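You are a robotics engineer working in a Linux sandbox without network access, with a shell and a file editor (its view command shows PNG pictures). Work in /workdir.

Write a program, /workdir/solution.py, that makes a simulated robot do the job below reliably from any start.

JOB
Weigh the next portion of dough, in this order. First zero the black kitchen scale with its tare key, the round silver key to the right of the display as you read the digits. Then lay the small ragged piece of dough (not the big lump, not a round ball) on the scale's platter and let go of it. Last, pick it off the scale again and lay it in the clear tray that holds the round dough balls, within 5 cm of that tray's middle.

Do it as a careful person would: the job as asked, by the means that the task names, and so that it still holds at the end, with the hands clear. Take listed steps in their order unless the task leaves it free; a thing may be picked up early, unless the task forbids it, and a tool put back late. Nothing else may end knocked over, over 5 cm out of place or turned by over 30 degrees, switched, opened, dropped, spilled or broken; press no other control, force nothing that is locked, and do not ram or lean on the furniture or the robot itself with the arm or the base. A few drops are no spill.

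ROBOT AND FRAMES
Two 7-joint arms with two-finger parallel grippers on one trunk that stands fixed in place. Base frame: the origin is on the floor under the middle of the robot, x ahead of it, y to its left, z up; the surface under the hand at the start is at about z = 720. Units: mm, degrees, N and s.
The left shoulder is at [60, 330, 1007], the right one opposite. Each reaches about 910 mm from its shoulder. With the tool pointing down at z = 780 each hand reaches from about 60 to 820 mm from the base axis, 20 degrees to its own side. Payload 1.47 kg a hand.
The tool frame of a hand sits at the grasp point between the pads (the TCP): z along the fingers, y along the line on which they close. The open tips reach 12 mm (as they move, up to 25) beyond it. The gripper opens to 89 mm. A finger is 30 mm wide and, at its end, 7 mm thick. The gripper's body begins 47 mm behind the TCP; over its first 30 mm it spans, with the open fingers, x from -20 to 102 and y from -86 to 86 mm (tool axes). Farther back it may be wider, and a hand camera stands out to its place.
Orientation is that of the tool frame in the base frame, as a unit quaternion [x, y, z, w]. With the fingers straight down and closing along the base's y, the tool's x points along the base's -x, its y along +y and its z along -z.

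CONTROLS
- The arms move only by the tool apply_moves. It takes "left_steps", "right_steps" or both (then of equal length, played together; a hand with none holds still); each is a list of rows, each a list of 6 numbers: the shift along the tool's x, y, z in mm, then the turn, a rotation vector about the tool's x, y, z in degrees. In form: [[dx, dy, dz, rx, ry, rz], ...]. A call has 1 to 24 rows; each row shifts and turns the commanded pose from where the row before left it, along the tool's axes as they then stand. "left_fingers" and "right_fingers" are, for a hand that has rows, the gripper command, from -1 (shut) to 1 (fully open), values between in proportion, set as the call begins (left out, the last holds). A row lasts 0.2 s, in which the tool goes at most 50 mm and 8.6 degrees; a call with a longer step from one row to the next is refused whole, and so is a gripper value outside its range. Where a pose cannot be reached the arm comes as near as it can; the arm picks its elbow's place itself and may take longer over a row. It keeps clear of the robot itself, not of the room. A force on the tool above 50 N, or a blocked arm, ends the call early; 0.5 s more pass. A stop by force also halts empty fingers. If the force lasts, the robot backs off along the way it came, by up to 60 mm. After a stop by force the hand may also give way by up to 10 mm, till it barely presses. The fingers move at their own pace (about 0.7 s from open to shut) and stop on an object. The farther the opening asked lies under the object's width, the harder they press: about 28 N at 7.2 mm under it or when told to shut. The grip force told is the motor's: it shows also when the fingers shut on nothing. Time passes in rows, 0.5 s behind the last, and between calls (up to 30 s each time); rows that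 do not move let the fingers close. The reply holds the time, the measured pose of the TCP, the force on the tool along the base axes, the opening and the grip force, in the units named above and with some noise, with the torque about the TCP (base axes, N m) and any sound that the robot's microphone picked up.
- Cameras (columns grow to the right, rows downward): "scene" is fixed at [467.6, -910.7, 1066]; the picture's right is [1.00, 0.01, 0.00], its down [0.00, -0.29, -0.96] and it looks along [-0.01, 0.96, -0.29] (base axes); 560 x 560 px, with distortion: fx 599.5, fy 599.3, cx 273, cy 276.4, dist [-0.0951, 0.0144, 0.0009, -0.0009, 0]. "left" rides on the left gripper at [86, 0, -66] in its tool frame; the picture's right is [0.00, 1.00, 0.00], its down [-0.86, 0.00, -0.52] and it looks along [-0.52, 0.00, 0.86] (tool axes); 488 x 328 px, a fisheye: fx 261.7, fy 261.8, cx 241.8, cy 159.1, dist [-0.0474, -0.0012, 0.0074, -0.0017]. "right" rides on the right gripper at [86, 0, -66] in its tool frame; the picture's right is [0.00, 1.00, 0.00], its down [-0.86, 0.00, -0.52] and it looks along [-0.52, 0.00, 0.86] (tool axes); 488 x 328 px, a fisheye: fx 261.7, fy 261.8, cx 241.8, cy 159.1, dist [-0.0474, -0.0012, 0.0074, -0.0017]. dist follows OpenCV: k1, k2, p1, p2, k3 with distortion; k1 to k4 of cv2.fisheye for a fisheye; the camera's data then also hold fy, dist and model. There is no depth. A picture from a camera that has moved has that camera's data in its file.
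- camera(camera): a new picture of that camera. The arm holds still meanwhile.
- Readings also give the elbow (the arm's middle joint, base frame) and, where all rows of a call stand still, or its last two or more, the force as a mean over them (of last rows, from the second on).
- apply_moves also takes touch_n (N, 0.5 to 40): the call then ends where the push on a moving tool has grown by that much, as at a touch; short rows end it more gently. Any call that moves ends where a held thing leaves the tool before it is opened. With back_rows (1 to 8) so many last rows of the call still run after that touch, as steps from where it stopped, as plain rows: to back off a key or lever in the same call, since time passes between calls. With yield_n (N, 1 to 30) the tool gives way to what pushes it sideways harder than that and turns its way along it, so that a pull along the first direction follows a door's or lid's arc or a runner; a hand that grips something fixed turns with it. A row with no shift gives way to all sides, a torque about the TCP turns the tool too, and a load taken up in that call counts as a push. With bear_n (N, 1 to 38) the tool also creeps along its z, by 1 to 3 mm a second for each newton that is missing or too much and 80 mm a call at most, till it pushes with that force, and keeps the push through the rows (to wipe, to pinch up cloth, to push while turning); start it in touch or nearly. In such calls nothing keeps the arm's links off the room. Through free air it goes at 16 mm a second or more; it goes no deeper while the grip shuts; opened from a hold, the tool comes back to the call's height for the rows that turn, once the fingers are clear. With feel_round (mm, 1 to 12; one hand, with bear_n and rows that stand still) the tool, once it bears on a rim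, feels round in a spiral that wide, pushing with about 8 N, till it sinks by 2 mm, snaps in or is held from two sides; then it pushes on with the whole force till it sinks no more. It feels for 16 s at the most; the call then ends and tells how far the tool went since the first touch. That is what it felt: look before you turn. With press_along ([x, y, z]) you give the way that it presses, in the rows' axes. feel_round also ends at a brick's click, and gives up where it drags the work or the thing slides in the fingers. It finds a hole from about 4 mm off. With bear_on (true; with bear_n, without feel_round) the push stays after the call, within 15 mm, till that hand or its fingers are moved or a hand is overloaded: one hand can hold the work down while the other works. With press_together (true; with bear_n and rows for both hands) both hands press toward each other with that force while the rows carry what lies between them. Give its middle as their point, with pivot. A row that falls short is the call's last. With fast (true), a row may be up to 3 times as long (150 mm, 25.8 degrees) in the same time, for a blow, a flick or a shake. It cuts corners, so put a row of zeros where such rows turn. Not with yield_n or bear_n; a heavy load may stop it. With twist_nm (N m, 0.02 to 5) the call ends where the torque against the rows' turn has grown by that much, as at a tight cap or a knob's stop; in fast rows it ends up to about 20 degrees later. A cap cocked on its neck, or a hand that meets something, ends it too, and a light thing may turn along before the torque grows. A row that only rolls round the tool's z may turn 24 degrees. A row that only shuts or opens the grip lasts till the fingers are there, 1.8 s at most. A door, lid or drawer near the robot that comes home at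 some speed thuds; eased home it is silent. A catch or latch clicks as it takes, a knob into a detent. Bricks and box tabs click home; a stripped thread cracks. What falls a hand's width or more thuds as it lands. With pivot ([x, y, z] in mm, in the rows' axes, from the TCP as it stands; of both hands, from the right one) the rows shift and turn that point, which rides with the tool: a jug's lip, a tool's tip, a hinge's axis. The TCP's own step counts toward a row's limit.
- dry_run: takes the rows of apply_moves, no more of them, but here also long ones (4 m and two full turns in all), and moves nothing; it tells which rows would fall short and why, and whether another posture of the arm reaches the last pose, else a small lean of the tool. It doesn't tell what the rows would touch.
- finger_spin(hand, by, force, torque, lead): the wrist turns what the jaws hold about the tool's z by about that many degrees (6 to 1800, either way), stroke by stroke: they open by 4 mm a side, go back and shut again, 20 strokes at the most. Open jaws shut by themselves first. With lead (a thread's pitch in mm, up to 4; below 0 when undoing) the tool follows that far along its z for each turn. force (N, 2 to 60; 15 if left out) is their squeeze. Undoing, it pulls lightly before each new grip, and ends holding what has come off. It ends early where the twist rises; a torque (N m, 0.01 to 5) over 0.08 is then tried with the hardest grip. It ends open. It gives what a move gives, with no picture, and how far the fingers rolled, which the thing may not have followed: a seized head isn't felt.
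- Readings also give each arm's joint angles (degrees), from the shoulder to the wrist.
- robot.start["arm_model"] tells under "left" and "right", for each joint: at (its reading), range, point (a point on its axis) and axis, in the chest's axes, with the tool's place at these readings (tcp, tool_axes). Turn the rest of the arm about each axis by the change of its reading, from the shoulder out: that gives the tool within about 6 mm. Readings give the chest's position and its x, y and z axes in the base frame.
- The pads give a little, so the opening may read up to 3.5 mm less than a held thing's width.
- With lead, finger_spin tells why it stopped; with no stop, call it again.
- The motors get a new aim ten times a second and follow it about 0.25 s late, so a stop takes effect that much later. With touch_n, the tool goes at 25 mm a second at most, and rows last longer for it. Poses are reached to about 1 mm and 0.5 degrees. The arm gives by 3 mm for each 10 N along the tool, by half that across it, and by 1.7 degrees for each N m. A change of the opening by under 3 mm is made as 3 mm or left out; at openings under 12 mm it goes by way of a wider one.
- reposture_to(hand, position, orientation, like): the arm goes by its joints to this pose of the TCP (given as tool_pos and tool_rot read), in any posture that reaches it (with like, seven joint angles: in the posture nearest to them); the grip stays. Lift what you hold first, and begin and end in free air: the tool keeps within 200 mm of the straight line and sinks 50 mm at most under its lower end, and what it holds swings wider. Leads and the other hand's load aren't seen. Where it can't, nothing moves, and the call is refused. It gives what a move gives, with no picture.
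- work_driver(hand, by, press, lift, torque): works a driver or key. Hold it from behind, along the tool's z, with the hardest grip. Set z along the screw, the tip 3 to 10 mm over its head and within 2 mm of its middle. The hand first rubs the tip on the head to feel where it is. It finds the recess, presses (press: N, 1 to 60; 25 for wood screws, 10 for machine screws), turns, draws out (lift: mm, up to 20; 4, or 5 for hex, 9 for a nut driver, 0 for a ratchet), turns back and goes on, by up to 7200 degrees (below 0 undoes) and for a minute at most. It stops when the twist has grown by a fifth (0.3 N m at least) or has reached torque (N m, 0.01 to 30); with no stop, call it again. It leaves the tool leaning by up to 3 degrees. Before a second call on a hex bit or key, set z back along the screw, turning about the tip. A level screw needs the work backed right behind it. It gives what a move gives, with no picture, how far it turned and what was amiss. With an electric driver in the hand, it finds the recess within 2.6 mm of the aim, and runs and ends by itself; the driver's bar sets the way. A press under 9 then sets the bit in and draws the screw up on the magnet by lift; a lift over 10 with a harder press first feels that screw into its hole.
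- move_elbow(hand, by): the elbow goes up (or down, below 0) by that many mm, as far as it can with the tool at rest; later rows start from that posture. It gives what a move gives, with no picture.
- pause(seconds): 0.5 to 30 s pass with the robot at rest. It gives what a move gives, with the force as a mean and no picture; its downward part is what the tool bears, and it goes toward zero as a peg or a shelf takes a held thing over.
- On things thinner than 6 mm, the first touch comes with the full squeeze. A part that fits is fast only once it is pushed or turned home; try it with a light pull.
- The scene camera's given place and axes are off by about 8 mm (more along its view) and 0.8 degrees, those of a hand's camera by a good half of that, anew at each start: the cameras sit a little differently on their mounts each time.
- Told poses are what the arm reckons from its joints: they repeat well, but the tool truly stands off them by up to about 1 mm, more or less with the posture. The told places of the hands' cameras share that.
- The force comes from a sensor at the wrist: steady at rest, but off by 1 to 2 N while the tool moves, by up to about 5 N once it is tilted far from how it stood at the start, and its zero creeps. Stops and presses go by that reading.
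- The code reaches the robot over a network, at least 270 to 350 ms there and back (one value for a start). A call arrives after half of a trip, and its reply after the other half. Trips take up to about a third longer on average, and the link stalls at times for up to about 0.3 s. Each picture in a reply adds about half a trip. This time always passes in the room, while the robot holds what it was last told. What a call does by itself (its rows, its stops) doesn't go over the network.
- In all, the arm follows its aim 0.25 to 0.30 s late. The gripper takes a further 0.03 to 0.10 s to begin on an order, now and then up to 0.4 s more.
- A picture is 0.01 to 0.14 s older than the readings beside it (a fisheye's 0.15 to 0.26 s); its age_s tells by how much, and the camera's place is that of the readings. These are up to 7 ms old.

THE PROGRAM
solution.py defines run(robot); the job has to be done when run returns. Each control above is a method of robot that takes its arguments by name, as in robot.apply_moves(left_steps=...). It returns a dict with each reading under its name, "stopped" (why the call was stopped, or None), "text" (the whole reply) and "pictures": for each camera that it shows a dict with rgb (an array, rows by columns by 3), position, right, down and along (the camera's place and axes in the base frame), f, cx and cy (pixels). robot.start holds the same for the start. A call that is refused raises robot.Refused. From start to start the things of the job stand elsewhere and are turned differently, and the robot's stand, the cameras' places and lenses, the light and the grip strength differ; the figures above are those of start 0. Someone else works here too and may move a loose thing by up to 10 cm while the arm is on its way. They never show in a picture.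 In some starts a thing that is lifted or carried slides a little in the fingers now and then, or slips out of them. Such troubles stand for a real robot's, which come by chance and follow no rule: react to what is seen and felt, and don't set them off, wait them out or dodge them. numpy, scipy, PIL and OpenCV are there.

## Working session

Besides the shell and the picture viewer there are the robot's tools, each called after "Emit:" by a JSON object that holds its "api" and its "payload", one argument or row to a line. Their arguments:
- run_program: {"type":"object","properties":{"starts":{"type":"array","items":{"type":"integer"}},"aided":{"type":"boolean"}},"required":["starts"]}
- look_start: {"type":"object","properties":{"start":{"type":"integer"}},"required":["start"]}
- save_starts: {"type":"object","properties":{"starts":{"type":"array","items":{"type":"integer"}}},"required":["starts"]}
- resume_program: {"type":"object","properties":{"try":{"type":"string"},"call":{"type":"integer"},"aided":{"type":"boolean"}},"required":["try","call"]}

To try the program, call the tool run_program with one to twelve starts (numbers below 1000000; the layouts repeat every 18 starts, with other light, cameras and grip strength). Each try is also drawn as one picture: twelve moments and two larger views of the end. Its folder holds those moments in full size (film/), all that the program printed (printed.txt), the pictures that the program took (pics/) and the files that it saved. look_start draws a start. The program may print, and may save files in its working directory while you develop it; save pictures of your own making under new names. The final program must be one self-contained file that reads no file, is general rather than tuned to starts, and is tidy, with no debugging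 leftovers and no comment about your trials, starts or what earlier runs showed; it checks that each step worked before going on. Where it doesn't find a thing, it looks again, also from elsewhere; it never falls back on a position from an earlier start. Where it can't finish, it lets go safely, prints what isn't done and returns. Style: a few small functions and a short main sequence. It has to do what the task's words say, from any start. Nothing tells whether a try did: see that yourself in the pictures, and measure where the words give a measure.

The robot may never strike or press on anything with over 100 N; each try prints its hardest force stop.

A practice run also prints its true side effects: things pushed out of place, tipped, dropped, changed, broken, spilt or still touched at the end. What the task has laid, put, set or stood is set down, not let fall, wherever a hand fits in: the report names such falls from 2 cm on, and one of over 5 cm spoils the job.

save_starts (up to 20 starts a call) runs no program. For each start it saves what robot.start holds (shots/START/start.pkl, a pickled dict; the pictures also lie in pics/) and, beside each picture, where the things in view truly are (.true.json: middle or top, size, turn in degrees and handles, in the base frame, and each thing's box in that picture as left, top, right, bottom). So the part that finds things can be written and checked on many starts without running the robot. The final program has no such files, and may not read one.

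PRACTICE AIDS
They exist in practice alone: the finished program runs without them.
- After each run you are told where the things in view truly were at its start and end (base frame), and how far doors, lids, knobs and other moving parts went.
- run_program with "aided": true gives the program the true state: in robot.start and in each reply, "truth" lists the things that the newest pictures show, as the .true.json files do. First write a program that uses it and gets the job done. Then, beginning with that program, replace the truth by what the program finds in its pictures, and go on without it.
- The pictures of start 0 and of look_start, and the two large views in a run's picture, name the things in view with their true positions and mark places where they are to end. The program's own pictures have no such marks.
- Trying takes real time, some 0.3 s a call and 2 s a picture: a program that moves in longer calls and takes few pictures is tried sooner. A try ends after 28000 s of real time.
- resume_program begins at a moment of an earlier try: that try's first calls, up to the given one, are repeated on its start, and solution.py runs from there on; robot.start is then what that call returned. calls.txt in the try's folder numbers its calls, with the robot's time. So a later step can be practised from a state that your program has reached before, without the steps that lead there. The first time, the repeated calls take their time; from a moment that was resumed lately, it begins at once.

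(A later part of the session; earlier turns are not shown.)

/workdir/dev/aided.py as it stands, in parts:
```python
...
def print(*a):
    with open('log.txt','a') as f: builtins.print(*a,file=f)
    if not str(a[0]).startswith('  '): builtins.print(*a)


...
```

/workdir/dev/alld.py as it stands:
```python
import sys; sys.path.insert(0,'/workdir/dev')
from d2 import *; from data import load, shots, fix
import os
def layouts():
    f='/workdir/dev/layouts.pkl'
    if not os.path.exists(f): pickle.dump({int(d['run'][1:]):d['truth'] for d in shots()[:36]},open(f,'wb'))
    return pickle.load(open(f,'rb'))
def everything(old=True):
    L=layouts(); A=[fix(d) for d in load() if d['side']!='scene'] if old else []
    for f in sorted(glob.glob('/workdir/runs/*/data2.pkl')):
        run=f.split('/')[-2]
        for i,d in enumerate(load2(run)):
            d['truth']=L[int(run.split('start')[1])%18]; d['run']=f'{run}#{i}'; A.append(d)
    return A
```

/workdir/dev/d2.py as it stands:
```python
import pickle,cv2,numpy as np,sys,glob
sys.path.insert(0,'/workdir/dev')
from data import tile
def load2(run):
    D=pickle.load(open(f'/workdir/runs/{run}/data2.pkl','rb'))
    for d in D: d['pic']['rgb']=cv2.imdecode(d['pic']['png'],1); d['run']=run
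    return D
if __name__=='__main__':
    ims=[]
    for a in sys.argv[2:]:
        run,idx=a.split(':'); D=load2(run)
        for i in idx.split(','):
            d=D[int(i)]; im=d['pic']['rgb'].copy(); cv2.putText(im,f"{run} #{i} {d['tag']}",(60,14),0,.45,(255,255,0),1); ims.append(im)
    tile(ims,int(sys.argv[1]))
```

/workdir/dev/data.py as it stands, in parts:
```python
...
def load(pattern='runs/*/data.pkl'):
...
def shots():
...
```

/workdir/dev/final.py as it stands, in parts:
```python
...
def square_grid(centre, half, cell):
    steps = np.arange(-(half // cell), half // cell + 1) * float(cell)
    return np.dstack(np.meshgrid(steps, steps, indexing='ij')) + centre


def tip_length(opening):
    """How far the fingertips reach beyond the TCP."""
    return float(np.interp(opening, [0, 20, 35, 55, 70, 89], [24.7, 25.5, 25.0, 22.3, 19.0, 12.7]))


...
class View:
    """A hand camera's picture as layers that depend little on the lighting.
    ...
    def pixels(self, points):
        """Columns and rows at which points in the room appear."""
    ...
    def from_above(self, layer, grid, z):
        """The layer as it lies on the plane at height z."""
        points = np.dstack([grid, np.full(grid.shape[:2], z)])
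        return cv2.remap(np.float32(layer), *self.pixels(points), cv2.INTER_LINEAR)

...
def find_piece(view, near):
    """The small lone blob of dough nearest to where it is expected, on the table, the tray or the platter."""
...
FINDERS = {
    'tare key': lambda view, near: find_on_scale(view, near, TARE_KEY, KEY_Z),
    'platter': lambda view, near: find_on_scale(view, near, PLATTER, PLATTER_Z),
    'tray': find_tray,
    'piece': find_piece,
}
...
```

View /workdir/runs/025_start90009/film.png

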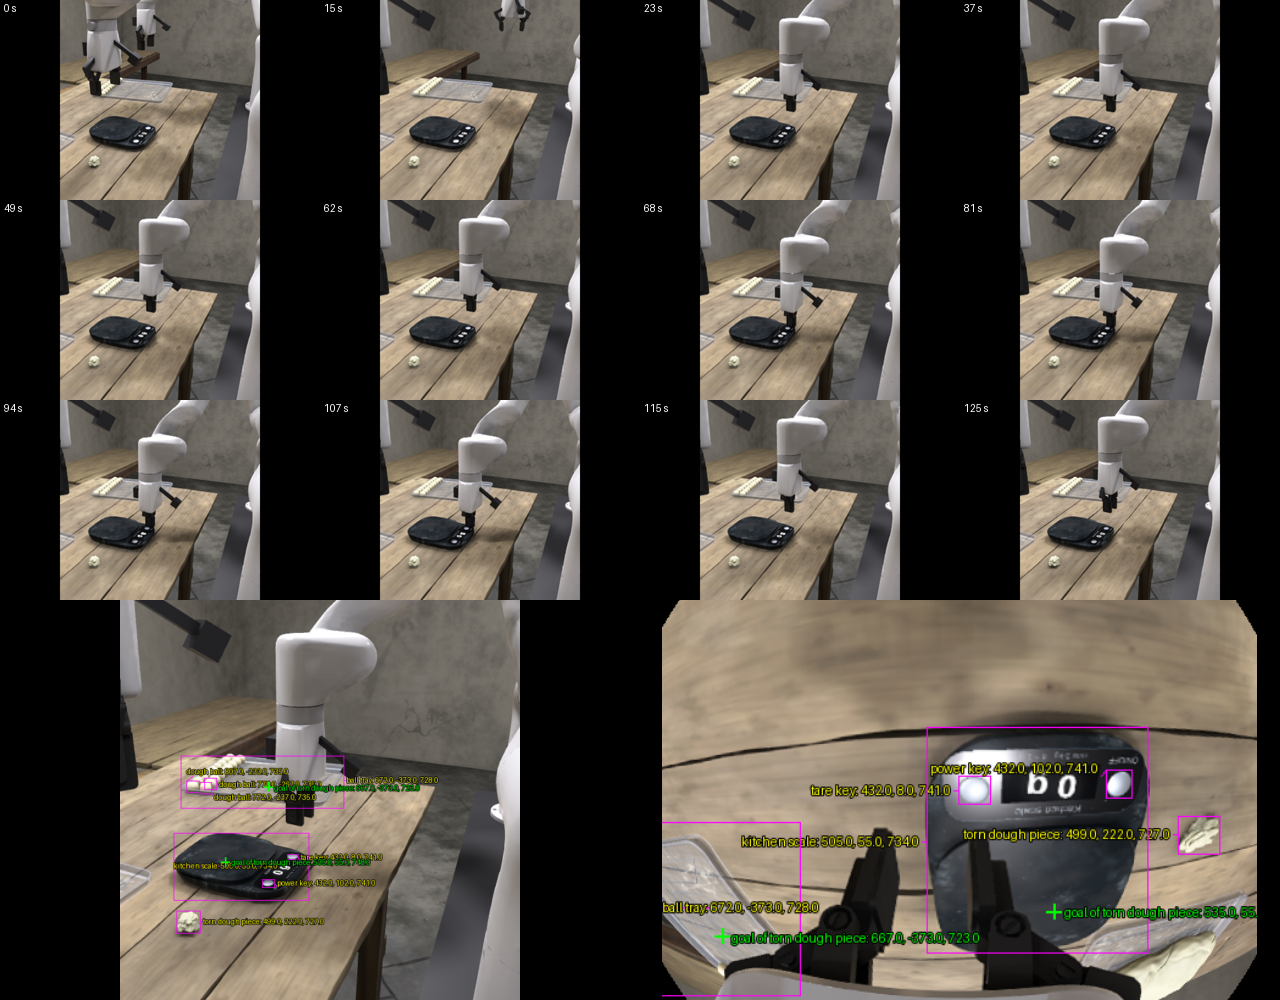

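```bash
cd /workdir && cat dev/final.py dev/shim.py > solution.py
```

```text
(no output)
```

Emit:
{"api": "run_program", "payload": {
  "starts": [90009,720016]
}}

```text
start 90009: the program ran to its end; ended at 127 s after 66 calls; force stops 0; side effects: none; picture: runs/026_start90009/film.png
truly, at the start (base frame, mm): tare key middle [427.0, 3.0, 741.0], slid to -0.0 (shut 0.0, open 2.0); torn dough piece middle [499.0, 222.0, 727.0]; scale platter top [530.0, 50.0, 748.0], turned -90.0 degrees; free part of the ball tray top [637.0, -378.0, 723.0], turned 98.0 degrees; power key middle [427.0, 97.0, 741.0], slid to -0.0 (shut 0.0, open 2.0); kitchen scale middle [500.0, 50.0, 734.0], turned -90.0 degrees; ball tray middle [672.0, -373.0, 728.0], turned 98.0 degrees; dough ball middle [772.0, -237.0, 735.0]; dough ball middle [778.0, -267.0, 735.0]; dough ball middle [784.0, -296.0, 735.0]; dough ball middle [789.0, -326.0, 735.0]; dough ball middle [794.0, -355.0, 735.0]; dough ball middle [807.0, -233.0, 735.0]; dough ball middle [812.0, -263.0, 735.0]; dough ball middle [817.0, -293.0, 734.0]; dough ball middle [799.0, -384.0, 735.0]
truly, at the end (base frame, mm): tare key middle [430.0, 6.0, 741.0], slid to -0.0 (shut 0.0, open 2.0); torn dough piece middle [499.0, 222.0, 727.0]; scale platter top [533.0, 53.0, 748.0], turned -90.0 degrees; free part of the ball tray top [637.0, -378.0, 723.0], turned 98.0 degrees; power key middle [430.0, 100.0, 741.0], slid to -0.0 (shut 0.0, open 2.0); kitchen scale middle [503.0, 53.0, 734.0], turned -90.0 degrees; dough ball middle [772.0, -237.0, 735.0]; dough ball middle [778.0, -267.0, 735.0]; ball tray middle [672.0, -373.0, 728.0], turned 98.0 degrees
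truly, parts that move: tare key slides from 0 (shut) to 2 (open) mm: -0 at the start, -0 to -0 on the way, -0 at the end; power key slides from 0 (shut) to 2 (open) mm: -0 at the start, -0 to -0 on the way, -0 at the end
Not done: tare the scale; lay the piece on the platter; lay the piece in the tray (the tare key did not click).

start 720016: the program ran to its end; ended at 114 s after 63 calls; force stops 0; side effects: none; picture: runs/026_start720016/film.png
truly, at the start (base frame, mm): tare key middle [377.0, -47.0, 741.0], slid to -0.0 (shut 0.0, open 2.0); torn dough piece middle [449.0, 172.0, 727.0]; scale platter top [480.0, 0.0, 748.0], turned -90.0 degrees; free part of the ball tray top [661.0, -276.0, 723.0], turned -95.0 degrees; dough ball middle [477.0, -199.0, 735.0]; dough ball middle [480.0, -170.0, 735.0]; dough ball middle [474.0, -229.0, 735.0]; dough ball middle [483.0, -140.0, 735.0]; dough ball middle [507.0, -203.0, 735.0]; dough ball middle [510.0, -173.0, 735.0]; dough ball middle [472.0, -259.0, 735.0]; dough ball middle [505.0, -233.0, 735.0]; dough ball middle [513.0, -144.0, 735.0]; power key middle [377.0, 47.0, 741.0], slid to -0.0 (shut 0.0, open 2.0); dough ball middle [503.0, -263.0, 735.0]; dough ball middle [470.0, -289.0, 734.0]
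truly, at the end (base frame, mm): tare key middle [382.0, -42.0, 741.0], slid to -0.0 (shut 0.0, open 2.0); torn dough piece middle [449.0, 172.0, 727.0]; scale platter top [485.0, 5.0, 748.0], turned -90.0 degrees; free part of the ball tray top [661.0, -276.0, 723.0], turned -95.0 degrees; power key middle [382.0, 52.0, 741.0], slid to -0.0 (shut 0.0, open 2.0); kitchen scale middle [455.0, 5.0, 734.0], turned -90.0 degrees; dough ball middle [483.0, -140.0, 735.0]; dough ball middle [480.0, -170.0, 735.0]; dough ball middle [513.0, -144.0, 735.0]; dough ball middle [477.0, -199.0, 735.0]; dough ball middle [510.0, -173.0, 735.0]; dough ball middle [507.0, -203.0, 735.0]; dough ball middle [474.0, -229.0, 735.0]; dough ball middle [505.0, -233.0, 735.0]; dough ball middle [472.0, -259.0, 735.0]; dough ball middle [503.0, -263.0, 735.0]
truly, parts that move: tare key slides from 0 (shut) to 2 (open) mm: -0 at the start, -0 to -0 on the way, -0 at the end; power key slides from 0 (shut) to 2 (open) mm: -0 at the start, -0 to -0 on the way, -0 at the end
Not done: tare the scale; lay the piece on the platter; lay the piece in the tray (the tare key did not click).
```

```bash
cd /workdir && sed -n 7,34p runs/026_start90009/log.txt | cut -c1-170; tail -12 runs/026_start90009/log.txt | cut -c1-170; echo; sed -n 7,27p runs/026_start720016/log.txt | cut -c1-170; python3 dev/d2.py 3 026_start90009:0,1,2 026_start720016:0,1,2 016_start9:2 016_start16:2 024_start77:5
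```

```text
  11.6 l [ 355.2  132.3 1040.1] yaw 4 o 88.8 Fz 0.3 j [16, -25, 14, 128, 6, 76, -148]  
  11.6   SEE #0 tare key near [490 140] -> (array([429.,  -1.]), 742.0, 0, 0.0) score 0.751
  16.2 l [ 400.3  428.2 1041.7] yaw 53 o 88.8 Fz -0.3 j [-8, -24, -6, 128, -3, 76, -140]  
  20.0 r [ 297.7  -32.1 1041.2] yaw 13 o 88.8 Fz 0.3 j [22, -21, 25, 124, 9, 76, -150]  
  20.0   SEE #1 tare key near [429.  -1.] -> (array([423., -17.]), 742.0, 0, 0.0) score 0.62
  23.5 r [422.9 -15.7 820.3] yaw -0 o 0.0 Fz 0.1 j [18, 16, 23, 125, -9, 41, -132]  
  23.5   SEE #2 tare key near [423. -17.] -> (array([420., -16.]), 742.0, -2, 0.0) score 0.615
  25.9 r [421.  -16.6 775.5] yaw -0 o 0.0 Fz -0.1 j [20, 21, 21, 127, -13, 34, -129]  
  28.4 r [420.  -16.7 762.2] yaw -0 o 0.0 Fz 5.9 j [20, 23, 20, 127, -15, 32, -128]  
  30.4 r [420.3 -15.5 819. ] yaw -0 o 0.0 Fz -0.3 j [18, 16, 24, 125, -9, 41, -132]  
  32.9 r [ 294.   -56.2 1039.4] yaw 17 o 88.8 Fz -0.1 j [21, -25, 23, 127, 10, 77, -157]  
  32.9   SEE #3 tare key near [423. -17.] -> (array([424., -17.]), 742.0, 0, 0.0) score 0.662
  37.1 r [424.5 -16.6 822.3] yaw 0 o 0.0 Fz -0.1 j [17, 15, 24, 125, -9, 41, -133]  
  37.1   SEE #4 tare key near [424. -17.] -> (array([420., -17.]), 742.0, -2, 0.0) score 0.616
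  39.5 r [420.4 -18.  775.3] yaw 0 o 0.0 Fz 0.2 j [19, 21, 22, 127, -14, 34, -129]  
  42.0 r [420.7 -16.7 762. ] yaw -0 o 0.0 Fz 4.4 j [20, 23, 21, 126, -15, 33, -128]  
  43.3 r [420.5 -18.4 818.1] yaw -0 o 0.0 Fz 0.0 j [16, 15, 25, 126, -10, 40, -132]  
  45.8 r [ 293.4  -55.9 1039.6] yaw 17 o 88.8 Fz -0.7 j [18, -26, 26, 127, 11, 77, -158]  
  45.8   SEE #5 tare key near [424. -17.] -> (array([424., -16.]), 742.0, 0, 0.0) score 0.661
  49.4 r [424.1 -16.1 819.6] yaw 0 o 0.0 Fz -0.3 j [15, 16, 27, 125, -11, 41, -131]  
  49.4   SEE #6 tare key near [424. -16.] -> (array([420., -16.]), 742.0, -2, 0.0) score 0.617
  51.8 r [420.4 -16.  776.1] yaw 0 o 0.0 Fz -0.2 j [16, 22, 24, 126, -15, 35, -128]  
  54.5 r [420.8 -16.  762.2] yaw 0 o 0.0 Fz 7.1 j [17, 24, 24, 126, -17, 33, -127]  
  55.8 r [419.9 -16.8 816.5] yaw -0 o 0.0 Fz 0.0 j [14, 16, 27, 126, -12, 41, -130]  
  58.9 r [ 296.8  -59.8 1039.6] yaw 19 o 88.8 Fz -0.2 j [18, -26, 25, 128, 11, 77, -161]  
  58.9   SEE #7 tare key near [424. -16.] -> (array([424., -17.]), 742.0, 0, 0.0) score 0.664
  63.1 r [423.8 -17.3 820.3] yaw 0 o 0.0 Fz 0.0 j [14, 16, 27, 125, -11, 41, -132]  
  63.1   SEE #8 tare key near [424. -17.] -> (array([420., -16.]), 742.0, -2, 0.0) score 0.605
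 109.0 r [423.5 -13.7 762.3] yaw -2 o 0.0 Fz 15.6 j [12, 25, 28, 125, -21, 34, -122]  
 110.4 r [419.1 -16.3 813.1] yaw -2 o 0.0 Fz 0.1 j [8, 18, 33, 126, -14, 40, -126]  
 112.7 r [ 300.3  -63.9 1039.3] yaw 21 o 88.8 Fz -0.2 j [10, -28, 31, 128, 14, 77, -167]  
 112.7   SEE #15 tare key near [426. -15.] -> (array([425., -14.]), 742.0, -1, 0.0) score 0.668
 116.1 r [425.2 -13.7 819.8] yaw -3 o 0.0 Fz 0.2 j [7, 18, 35, 124, -15, 42, -125]  
 116.1   SEE #16 tare key near [425. -14.] -> (array([424., -13.]), 742.0, -1, 0.0) score 0.597
 118.5 r [424.4 -13.8 775.7] yaw -3 o 0.0 Fz 0.8 j [8, 24, 33, 125, -23, 36, -120]  
 121.6 r [426.  -12.9 762.3] yaw -3 o 0.0 Fz 17.7 j [9, 27, 32, 124, -24, 35, -119]  
 123.1 r [423.1 -14.  811.6] yaw -3 o 0.0 Fz 0.3 j [5, 19, 37, 125, -18, 41, -123]  
 123.1   BETWEEN #17 0.0
 125.2 r [423.  -14.2 811.4] yaw -3 o 29.9 Fz 0.0 j [5, 19, 37, 125, -18, 41, -123]  
 127.1 r [422.8 -14.5 825.4] yaw -3 o 29.9 Fz 0.1 j [4, 18, 38, 125, -16, 43, -124]  

  11.0 l [ 356.6  128.3 1041.2] yaw 5 o 88.8 Fz -0.4 j [15, -24, 16, 128, 7, 76, -147]  
  11.0   SEE #0 tare key near [490 140] -> (array([369., -48.]), 742.0, 0, 0.0) score 1.068
  15.4 l [ 400.4  429.2 1040.1] yaw 54 o 88.8 Fz 0.1 j [-10, -24, -5, 128, -2, 76, -140]  
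  18.5 r [ 238.3  -80.  1039.8] yaw 14 o 88.8 Fz 0.0 j [24, -38, 23, 135, 14, 80, -154]  
  18.5   SEE #1 tare key near [369. -48.] -> (array([370., -44.]), 742.0, 0, 0.0) score 0.755
  21.9 r [369.5 -44.4 819.9] yaw -2 o 0.0 Fz -0.1 j [12, 6, 30, 138, -5, 37, -132]  
  21.9   SEE #2 tare key near [370. -44.] -> (array([354., -35.]), 742.0, 348, 0.0) score 0.58
  24.3 r [353.7 -34.4 775.8] yaw -2 o 0.0 Fz 0.0 j [15, 13, 29, 140, -12, 30, -124]  
  26.7 r [354.5 -34.4 763. ] yaw -2 o 0.0 Fz 5.3 j [16, 15, 27, 140, -15, 28, -122]  
  28.0 r [353.3 -34.6 818.6] yaw -2 o 0.0 Fz -0.2 j [13, 5, 32, 140, -4, 36, -130]  
  30.2 r [ 239.5  -77.5 1039.8] yaw 15 o 88.8 Fz -0.2 j [23, -37, 24, 135, 14, 80, -155]  
  30.2   SEE #3 tare key near [370. -44.] -> (array([370., -44.]), 742.0, 0, 0.0) score 0.75
  33.6 r [369.  -44.  819.5] yaw -2 o 0.0 Fz -0.2 j [12, 6, 31, 138, -5, 38, -132]  
  33.6   SEE #4 tare key near [370. -44.] -> (array([354., -35.]), 742.0, 348, 0.0) score 0.591
  35.9 r [353.3 -35.4 775.9] yaw -2 o 0.0 Fz -0.2 j [14, 12, 30, 140, -12, 30, -124]  
  38.4 r [354.6 -34.7 763.1] yaw -2 o 0.0 Fz 8.1 j [15, 15, 28, 140, -15, 28, -122]  
  39.6 r [353.1 -34.8 816.9] yaw -2 o 0.0 Fz -0.1 j [12, 6, 33, 139, -5, 36, -129]  
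  42.0 r [ 239.7  -81.4 1040. ] yaw 16 o 88.8 Fz -0.2 j [22, -38, 24, 135, 14, 80, -157]  
  42.0   SEE #5 tare key near [370. -44.] -> (array([370., -44.]), 742.0, 0, 0.0) score 0.762
  45.4 r [370.1 -43.  819.5] yaw -3 o 0.0 Fz -0.1 j [10, 6, 32, 138, -5, 38, -131]  
  45.4   SEE #6 tare key near [370. -44.] -> (array([354., -35.]), 742.0, 348, 0.0) score 0.592
```

View /tmp/m.png

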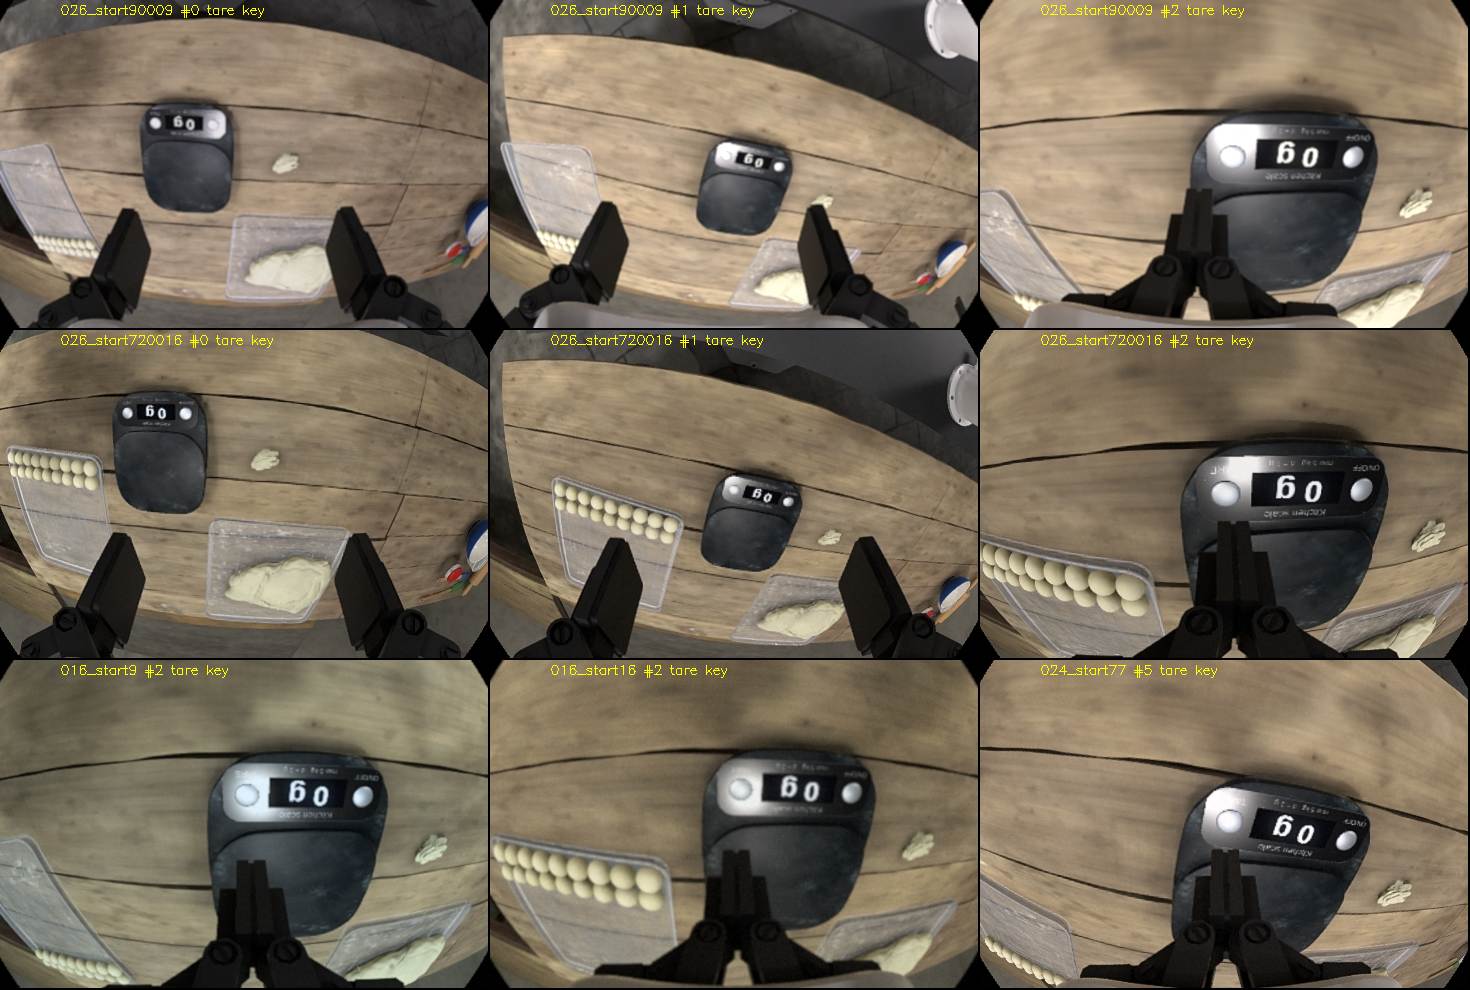

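```bash
cd /workdir && cat dev/data.py; cat runs/025_start90009/pics/014_right.json; python3 - <<'EOF'
import sys; sys.path.insert(0,'/workdir/dev')
from alld import *; from final import *
A=shots(); print(len(A))
d=A[0]; v=View(d['pic'],d['pos'],Rotation.from_quat(d['quat']),d['opening'])
print(np.percentile([a['pic']['f'] for a in A],[0,50,100]),np.percentile([a['pic']['cx'] for a in A],[0,50,100]),np.percentile([a['pic']['cy'] for a in A],[0,50,100]),set(a['pic']['rgb'].shape for a in A))
print(np.percentile([Rotation.from_quat(a['quat']).inv().apply(np.array(a['pic']['position'])-a['pos']) for a in A],[0,50,100],axis=0))
print(np.percentile([Rotation.from_quat(a['quat']).inv().apply(np.array(a['pic']['along'])) for a in A],[0,50,100],axis=0))
ims=[]
for d in A[:6]:
    v=View(d['pic'],d['pos'],Rotation.from_quat(d['quat']),d['opening'])
    im=cv2.resize((255*(d['pic']['rgb']/255.)**.6).astype(np.uint8),None,fx=2,fy=2,interpolation=cv2.INTER_CUBIC)
    h=d['opening']/2;t=12.7
    for s in(-1,1):
        P=np.array([[15,s*(h+7),t-30],[15,s*(h+7),t],[15,s*h,t],[-15,s*h,t],[-15,s*h,t-30]])
        q=np.column_stack(v.pixels(v.tool_rot.apply(P)+v.tool_pos))*2+.5
        cv2.polylines(im,[np.int32(q)],False,(255,0,0),1)
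    ims.append(im[340:,100:880])
cv2.imwrite('/tmp/m.png',np.vstack([np.hstack(ims[i:i+2]) for i in (0,2,4)])[...,::-1])
EOF
```

```text
import pickle,glob,cv2,numpy as np,json
def load(pattern='runs/*/data.pkl'):
    out=[]
    for f in sorted(glob.glob(pattern)):
        D=pickle.load(open(f,'rb'))
        full={}
        for d in D: 
            for k,v in d['truth'].items(): full.setdefault(k,v)
        for d in D:
            d['pic']['rgb']=cv2.imdecode(d['pic']['png'],1); d['run']=f.split('/')[1]
            d['truth']={**full,**d['truth']}
            out.append(d)
    return out
def shots():
    import os
    ids=sorted(int(i) for i in os.listdir('shots')); lay={}
    for i in ids:
        for c in ('scene','left','right'):
            for t in json.load(open(f'shots/{i}/pics/000_{c}.true.json'))['things']:
                lay.setdefault(i%18,{}).setdefault(t['name'],t)
    for T in lay.values():
        if 'ball tray' not in T:
            f=T['free part of the ball tray']; a=np.radians(f['yaw']-90)
            T['ball tray']=dict(centre=[f['top'][0]+35*np.cos(a),f['top'][1]+35*np.sin(a),728],yaw=f['yaw'])
    out=[]
    for i in ids:
        s=pickle.load(open(f'shots/{i}/start.pkl','rb'))
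        for c in ('left','right'):
            out.append(dict(run=f's{i}',tag='start',side=c,pic=s['pictures'][c],pos=np.array(s[c+'_tool_pos']),quat=s[c+'_tool_rot'],opening=s[c+'_opening'],truth=lay[i%18]))
    return out
def fix(d):
    T=d['truth']
    if 'ball tray' not in T and 'free part of the ball tray' in T:
        f=T['free part of the ball tray']; a=np.radians(f['yaw']-90)
        T['ball tray']=dict(centre=[f['top'][0]+35*np.cos(a),f['top'][1]+35*np.sin(a),728],yaw=f['yaw'])
    return d
def tile(ims,cols,f='/tmp/m.png'):
    H=max(i.shape[0] for i in ims); W=max(i.shape[1] for i in ims)
    ims=[cv2.copyMakeBorder(i if i.ndim==3 else cv2.merge([i]*3),0,H-i.shape[0]+2,0,W-i.shape[1]+2,0) for i in ims]
    while len(ims)%cols: ims.append(ims[0]*0)
    cv2.imwrite(f,np.vstack([np.hstack(ims[k:k+cols]) for k in range(0,len(ims),cols)])[...,::-1])
{"position": [337.1, -19.2, 885.9], "right": [-0.0167, 0.9998, -0.0013], "down": [0.8532, 0.0149, 0.5214], "along": [0.5214, 0.0077, -0.8533], "f": 261.7, "cx": 241.8, "cy": 159.1, "fy": 261.8, "dist": [-0.0474, -0.0012, 0.0074, -0.0017], "model": "fisheye", "age_s": 0.237}276
[261.7 261.7 261.7] [241.8 241.8 241.8] [159.1 159.1 159.1] {(328, 488, 3)}
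[[ 84.67563165  -1.12819757 -66.37293714]
 [ 86.23142018  -0.25       -64.97337613]
 [ 88.3          0.87319843 -62.26835126]]
[[-5.20000000e-01 -2.78019024e-03  8.54200000e-01]
 [-5.17000000e-01 -1.31500768e-04  8.56000000e-01]
 [-5.14389739e-01  3.41059489e-03  8.57530490e-01]]
```

View /tmp/m.png

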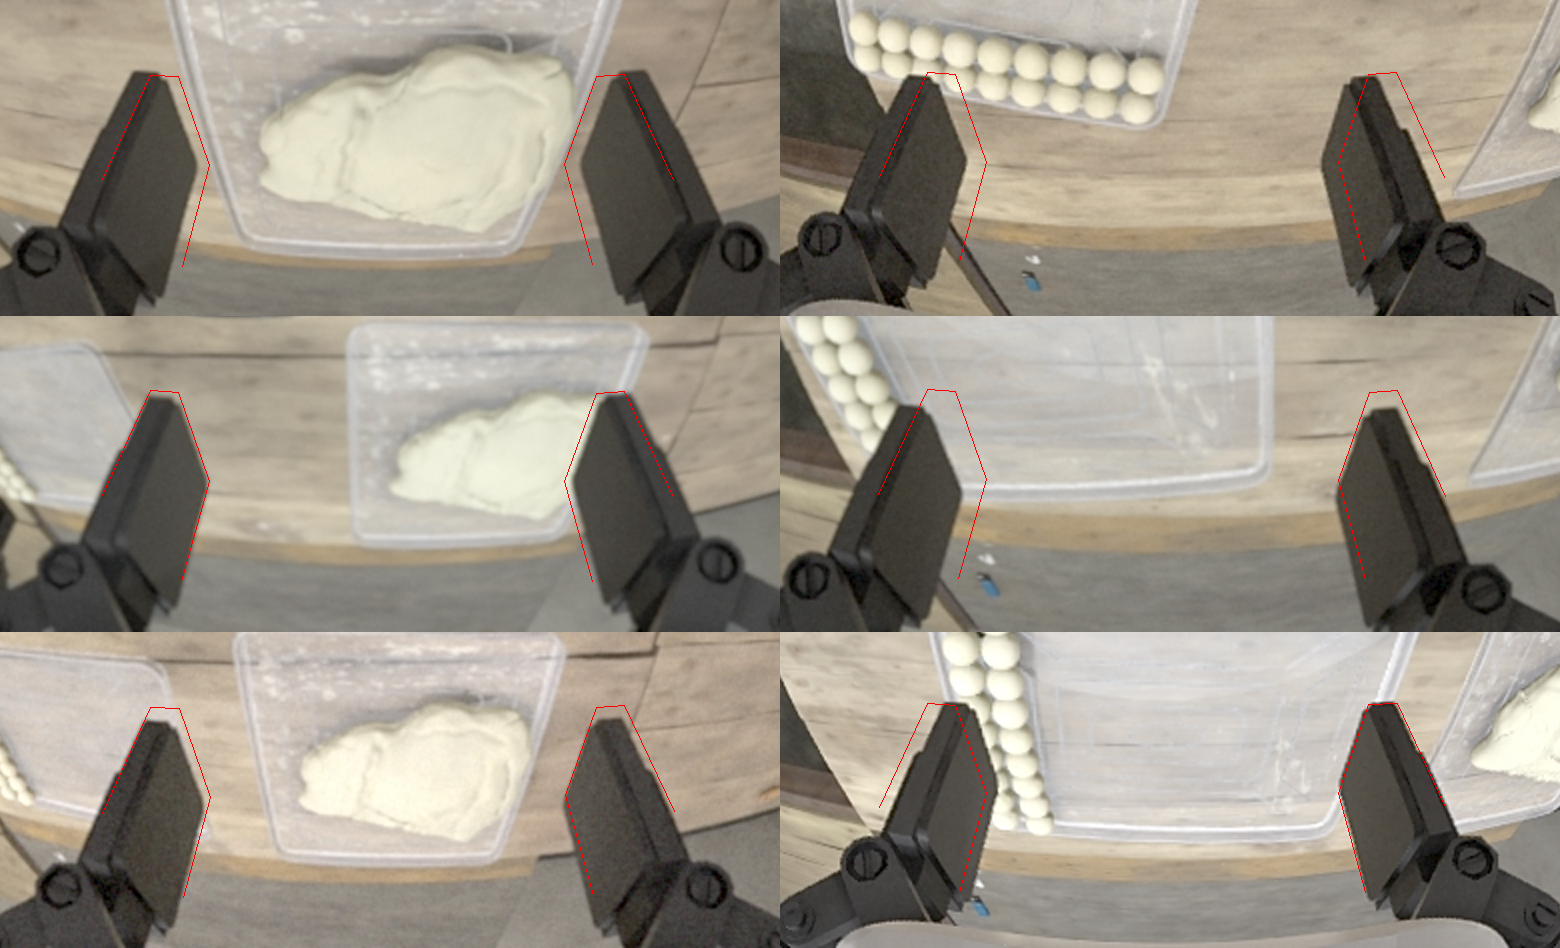

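```bash
cd /workdir && cat > dev/cal.py <<'EOF'
import sys; sys.path.insert(0,'/workdir/dev')
from alld import *; import final; from final import *
from multiprocessing import Pool
cv2.setNumThreads(1)
def finger_outline(opening, margin):
    x, inner, outer, tip = 15 + margin, opening / 2 - margin, opening / 2 + 7 + margin, tip_length(opening) + margin
    corners = np.array([(x, outer+1, tip - 22), (x, outer, tip), (x, inner, tip), (-x, inner, tip), (-x, inner, tip - 25)])
    points = np.linspace(corners[:-1], corners[1:], 6).reshape(-1, 3)
    return np.vstack([points, points * [1, -1, 1]])
SH=np.mgrid[-24:25:1.5,-24:25:1.5,-24:25:1.5].reshape(3,-1).T
def scores(v,m=1.5):
    def light(margin):
        pts=finger_outline(v.opening,margin)-SH[:,None]
        c,r=v.pixels(pts@v.tool_rot.as_matrix().T+v.tool_pos)
        return ndimage.map_coordinates(v.light,[r,c],order=0,mode='nearest')
    return np.tanh((light(m)-light(-m))/0.5).mean(1)
def mk(d,sh=(0,0,0)):
    R=Rotation.from_quat(d['quat']); p=dict(d['pic']); p['position']=np.array(p['position'])+R.apply(sh)
    return View(p,d['pos'],R,d['opening'])
def seen(v,xy,z,r):
    g=square_grid(np.array(xy[:2],float),r,r/3); return (v.from_above(v.clear,g,z)>.99).mean()
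def one(i):
    d=A[i]; v=mk(d); s=scores(v); sh=SH[s.argmax()]; far=np.linalg.norm(SH-sh,axis=1)>10
    w=mk(d,sh); T=d['truth']; near=d['pos'][:2]+[100,0]; o=dict(run=d['run'],side=d['side'],sh=sh,s=s.max(),s2=s[far].max())
    c=T['torn dough piece']['centre']
    if seen(v,c,729,30)==1:
        o['piece']=[(p.xy-c[:2]) if p else np.array([99,99]) for p in (find_piece(x,np.array(c[:2])) for x in (v,w))]
    if seen(v,T['kitchen scale']['centre'],741,95)>.97:
        o['key']=[(p.xy-T['tare key']['centre'][:2]) if p else np.array([99,99]) for p in (FINDERS['tare key'](x,near) for x in (v,w))]
    return o
if __name__=='__main__':
    A=shots(); R=Pool(2).map(one,range(len(A))); pickle.dump(R,open('/tmp/cal.pkl','wb'))
    sh=np.array([r['sh'] for r in R]); print('shift mean',sh.mean(0).round(1),'std',sh.std(0).round(1),'absmax',np.abs(sh).max(0))
    print('score',np.percentile([r['s'] for r in R],[0,2,10,50]).round(2),'gap',np.percentile([r['s']-r['s2'] for r in R],[0,2,10,50]).round(2))
    for n in('piece','key'):
        e=np.array([r[n] for r in R if n in r]); e=e[(np.abs(e)<90).all((1,2))]; print(n,len(e))
        for k in(0,1): print('  mean',e[:,k].mean(0).round(1),'std',e[:,k].std(0).round(1),'dist 50/95/100',np.percentile(np.linalg.norm(e[:,k],axis=1),[50,95,100]).round(1))
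    for r in sorted(R,key=lambda r:r['s'])[:8]: print(r)
EOF
time python3 dev/cal.py
```

```text
shift mean [-0.5  0.4  1.9] std [3.6 2.9 4.7] absmax [10.5  9.  19.5]
score [0.83 0.88 0.94 0.99] gap [0.17 0.2  0.24 0.26]
piece 168
  mean [-1.5 -1.7] std [3.9 4.6] dist 50/95/100 [ 5.3 11.6 14.3]
  mean [-1.8 -2. ] std [2.3 3.4] dist 50/95/100 [ 3.  10.  16.4]
key 170
  mean [ 0.4 -1. ] std [4.4 4.9] dist 50/95/100 [ 5.6 11.7 14.9]
  mean [ 0.3 -0.6] std [2.5 4.6] dist 50/95/100 [ 4.  10.  15.9]
{'run': 's249', 'side': 'right', 'sh': array([-3. ,  0. , 13.5]), 's': np.float32(0.8331955), 's2': np.float32(0.63633966)}
{'run': 's41', 'side': 'right', 'sh': array([1.5, 1.5, 1.5]), 's': np.float32(0.84677345), 's2': np.float32(0.60224336)}
{'run': 's242', 'side': 'right', 'sh': array([-1.5,  0. , -3. ]), 's': np.float32(0.84726256), 's2': np.float32(0.6489529)}
{'run': 's66', 'side': 'right', 'sh': array([ 1.5, -1.5,  0. ]), 's': np.float32(0.84997386), 's2': np.float32(0.63401496)}
{'run': 's77', 'side': 'right', 'sh': array([-6. ,  0. , 19.5]), 's': np.float32(0.8713641), 's2': np.float32(0.5455881)}
{'run': 's211', 'side': 'right', 'sh': array([ 0. , -1.5,  7.5]), 's': np.float32(0.87671804), 's2': np.float32(0.641051)}
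{'run': 's43', 'side': 'right', 'sh': array([-3. , -4.5,  3. ]), 's': np.float32(0.8800344), 's2': np.float32(0.62894815)}
{'run': 's214', 'side': 'right', 'sh': array([-1.5,  1.5,  1.5]), 's': np.float32(0.88513327), 's2': np.float32(0.6648971), 'key': [array([-4.26846634, -4.98431975]), array([-2.26846634, -4.98431975])]}
real	3m15.530s
user	5m59.610s
sys	0m21.905s
```

```bash
cd /workdir && cat > dev/keyset.py <<'EOF'
"""Survey + close-up picture pairs of the tare key, from the saved pictures of all runs."""
import sys; sys.path.insert(0,'/workdir/dev')
from cal import *
import json,os
CAM=np.array([[0,1,0],[-.856,0,-.517],[-.517,0,.856]])
def frompics(run):
    out=[]
    for f in sorted(glob.glob(f'/workdir/runs/{run}/pics/*.json')):
        b=os.path.basename(f)
        if b.startswith('000') or 'scene' in b or 'true' in b: continue
        p=json.load(open(f)); p['rgb']=cv2.imread(f[:-5]+'.png')[...,::-1].copy()
        R=Rotation.from_matrix(np.array([p['right'],p['down'],p['along']]).T@CAM)
        pos=np.array(p['position'])-R.apply([86,0,-65.5])
        out.append(dict(run=run,side=b[4:-5],pic=p,pos=pos,quat=R.as_quat(),opening=88.8 if pos[2]>950 else 0))
        if pos[2]<950: break
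    return out
def pairs():
    L=layouts(); out=[]
    for r in sorted(os.listdir('/workdir/runs')):
        if int(r[:3])<12 or r[:3] in('013','014','015','024','026'): continue
        if os.path.exists(f'/workdir/runs/{r}/data2.pkl'):
            D=load2(r); k=next(i for i,d in enumerate(D) if d['pos'][2]<950); D=D[:k+1]
        else: D=frompics(r)
        hi,lo=D[-2:]
        if hi['side']!=lo['side']: continue
        hi['sh']=SH[scores(mk(hi)).argmax()]
        out.append((r,hi,lo,np.array(L[int(r.split('start')[1])%18]['tare key']['centre'][:2])))
    return out
if __name__=='__main__':
    pickle.dump(pairs(),open('/tmp/pairs.pkl','wb'))
EOF
python3 dev/keyset.py && cat > /tmp/k.py <<'EOF'
import sys; sys.path.insert(0,'/workdir/dev')
from cal import *
P=pickle.load(open('/tmp/pairs.pkl','rb'))
def one(i):
    r,hi,lo,t=P[i]; o=[]
    for d in(hi,lo):
        for sh in((0,0,0),hi['sh']):
            k=FINDERS['tare key'](mk(d,sh),t); o.append([*(k.xy-t),(k.angle+180)%360-180] if k else [99,99,99])
    return o
R=np.array(Pool(2).map(one,range(len(P))))
for p,o in zip(P,R): print(p[0][:16].ljust(16),p[1]['side'][0],str(p[1]['sh']).ljust(20),round(p[2]['pos'][2]),*[str(np.round(x).astype(int)).ljust(14) for x in o])
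print(R.mean(0).round(1),R.std(0).round(1),np.abs(R).max(0).round(),sep='\n')
EOF
time python3 /tmp/k.py
```

```text
012_start0       l [-6.  -1.5  6. ]     820 [-2  7  0]     [-3  2  0]     [-3 -1  1]     [ 2 -6  2]    
012_start17      l [1.5 1.5 7.5]        822 [ 0 -3  0]     [-2  1  0]     [6 1 1]        [ 0 -2  1]    
012_start6       l [0. 0. 9.]           821 [-1 -1  1]     [-4  1  1]     [2 2 1]        [-2 -3  1]    
016_start10      l [-7.5 -1.5 13.5]     851 [-4  5  0]     [-4  1  0]     [-20  11 -11]  [-2 -2  0]    
016_start12      l [-3.  0.  3.]        852 [-6 -4  0]     [-5 -4  0]     [-1 -3  1]     [ 0 -5  1]    
016_start13      l [-4.5  0.   9. ]     852 [-6  0 -1]     [-6 -1 -1]     [-1  3  0]     [-3 -2 -1]    
016_start16      r [ 1.5 -1.5 -1.5]     853 [ 5 -5  3]     [ 4 -6  3]     [ 4 -4  2]     [ 3 -5  2]    
016_start23      l [3.  0.  1.5]        852 [-7 -3 -1]     [-12  -2  -2]  [-1 -3 -1]     [-3 -5  0]    
016_start9       l [ 0. -3.  6.]        852 [3 1 0]        [-1 -2  0]     [4 1 2]        [ 0 -5  1]    
017_start110     l [0.  0.  4.5]        820 [-3 -4  0]     [-6 -5  0]     [ 1 -2  1]     [-1 -5  1]    
017_start111     l [-9.  -1.5  4.5]     820 [-8  0  1]     [-2 -3  1]     [-5 -1  2]     [ 0 -3  1]    
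017_start112     l [ 6.   1.5 -7.5]     820 [-2 -1  1]     [-5  2  0]     [ 0 -7  0]     [ 0 -1  1]    
017_start115     l [3. 3. 0.]           820 [ 0 -7  0]     [-3 -4  0]     [ 3 -8  1]     [ 0 -5  1]    
017_start116     l [ 6.   4.5 -4.5]     820 [ 3 -9  0]     [ 0 -4  0]     [  5 -11   1]  [ 2 -3  1]    
017_start119     l [0.  1.5 3. ]        821 [-1 -3  0]     [-3 -2  0]     [ 1 -3  1]     [-1 -4  1]    
017_start13      l [-6.  0.  9.]        820 [-6 -1 -1]     [-6 -2 -1]     [-19   7 -12]  [-1 -2 -1]    
017_start23      l [3.  0.  1.5]        821 [-7 -4  0]     [-11  -5   0]  [ 1 -2  0]     [-3 -3  0]    
018_start1       l [-1.5  0.   3. ]     819 [-4  0  1]     [-5 -1  1]     [-1 -1  1]     [-1 -3  1]    
018_start12      l [-1.5  0.   3. ]     820 [-6 -4  0]     [-7 -4  0]     [-1 -2  1]     [-2 -4  0]    
018_start2       l [1.5 1.5 3. ]        820 [ 3 -1  1]     [0 0 1]        [ 4 -2  1]     [ 0 -2  1]    
018_start3       l [-3.  -1.5  4.5]     819 [-4  3  0]     [-4  1  0]     [-1  1  1]     [-2 -2  0]    
018_start4       l [ 0.  -4.5  7.5]     820 [1 2 1]        [-5 -3  1]     [4 3 2]        [ 0 -5  2]    
018_start7       l [-1.5  1.5 -3. ]     820 [-9 -1  0]     [-5  1  0]     [-5 -5  0]     [-2 -3  0]    
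022_start215     l [-1.5  1.5  3. ]     821 [-4 -6  0]     [-5 -5  0]     [-1 -5  1]     [-1 -7  1]    
022_start238     l [ 1.5  4.5 -4.5]     820 [-5 -5  0]     [-3  0  0]     [-2 -8  0]     [-1 -1  0]    
022_start244     l [-3.  -1.5  1.5]     821 [-4  3  1]     [-2  1  1]     [-2  1  1]     [ 0 -1  1]    
022_start26      l [-3.   1.5  9. ]     819 [-5 -2  0]     [-8 -2  0]     [1 0 1]        [-2 -2  0]    
022_start35      l [-1.5  6.   1.5]     819 [-4 -7  0]     [-3 -1  0]     [ 0 -9  1]     [ 0 -4  1]    
022_start46      l [6.  1.5 0. ]        820 [ 1 -4  0]     [-5 -2  0]     [ 4 -6  0]     [-2 -4  0]    
022_start50      l [ 6.   3.  -7.5]     820 [-5 -7  0]     [-6 -2  0]     [  0 -11   0]  [-2 -3  0]    
022_start77      l [ 1.5  0.  -3. ]     820 [-6 -5  0]     [-6 -4  0]     [-2 -7  1]     [-4 -4  0]    
023_start1009    l [ 0.  -1.5  4.5]     819 [ 1 -2  0]     [-3 -4  0]     [ 1 -1  0]     [-1 -5  0]    
023_start2018    l [-1.5 -3.   3. ]     820 [-4  1  1]     [-5 -3  1]     [-1  1  1]     [-1 -4  1]    
023_start3009    l [-1.5  0.   0. ]     819 [-6 -5  0]     [-4 -6  1]     [-2 -7  1]     [-1 -7  1]    
023_start306     l [0.  1.5 3. ]        818 [-5 -5  0]     [-7 -4  0]     [-1 -4  0]     [-3 -5  0]    
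023_start4018    l [-1.5  3.   0. ]     818 [-6 -6  0]     [-5 -4  0]     [-4 -7  0]     [-3 -4  0]    
023_start5009    l [ 4.5 -1.5  0. ]     819 [ 3 -1  0]     [-2 -3  0]     [ 5 -1  0]     [ 2 -3  1]    
023_start6018    l [-9.  0.  9.]        820 [-8 -1  0]     [-5 -2  0]     [-4  0  1]     [-2 -5  0]    
023_start7009    l [4.5 0.  1.5]        818 [ 2 -5  0]     [-3 -5  0]     [ 4 -3  0]     [ 0 -5  1]    
023_start8018    l [-6.   3.   4.5]     819 [-7 -7  0]     [-4 -5  0]     [-4 -6  1]     [-2 -5  0]    
025_start18000   l [ 6.  3. -6.]        819 [-5 -7  0]     [-7 -3  0]     [  0 -11   0]  [-3 -4  0]    
025_start180010  l [3. 0. 0.]           819 [-3 -2  0]     [-6 -2  0]     [ 0 -5  0]     [-2 -5  1]    
025_start270011  l [0. 3. 0.]           818 [-6 -6  1]     [-6 -3  1]     [-2 -9  1]     [-4 -6  0]    
025_start360012  l [-3.  0.  9.]        819 [-6 -2  0]     [-9 -3  0]     [-1  0  0]     [-3 -4  0]    
025_start450013  l [ 6.   6.  -1.5]     818 [ 3 -8  0]     [-1 -2  0]     [  4 -11   0]  [-1 -4  0]    
025_start540014  l [-1.5  3.   4.5]     820 [-4 -8  0]     [-5 -6  0]     [ 1 -6  1]     [ 0 -7  1]    
025_start630015  l [ 7.5 -1.5 -4.5]     818 [ 2 -2  1]     [-3 -3  1]     [ 3 -7  1]     [ 0 -6  2]    
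025_start720016  r [-7.5 -4.5 10.5]     820 [-7  3  0]     [-5 -3  0]     [-23  12 -12]  [-3 -2  0]    
025_start810017  l [ 3.   1.5 -6. ]     819 [-3 -6  0]     [-2 -3  0]     [ -1 -11   1]  [-2 -5  0]    
025_start900005  l [0.  0.  7.5]        818 [ 5 -3  0]     [ 0 -4  0]     [3 1 0]        [ 1 -4  1]    
025_start90009   r [ 3.  10.5 -6. ]     821 [ -4 -20   0]  [-6 -8  0]     [ -5 -20  -1]  [-3 -6  0]    
025_start990006  l [0.  1.5 1.5]        820 [-3 -1  0]     [-4  0  0]     [ 0 -3  0]     [-1 -2  0]    
[[-3.  -3.1  0.2]
 [-4.4 -2.5  0.2]
 [-1.1 -3.3 -0.1]
 [-1.2 -4.   0.5]]
[[3.6 4.2 0.6]
 [2.6 2.2 0.7]
 [5.6 5.6 2.9]
 [1.5 1.6 0.7]]
[[ 9. 20.  3.]
 [12.  8.  3.]
 [23. 20. 12.]
 [ 4.  7.  2.]]
real	1m14.776s
user	2m11.553s
sys	0m6.605s
```

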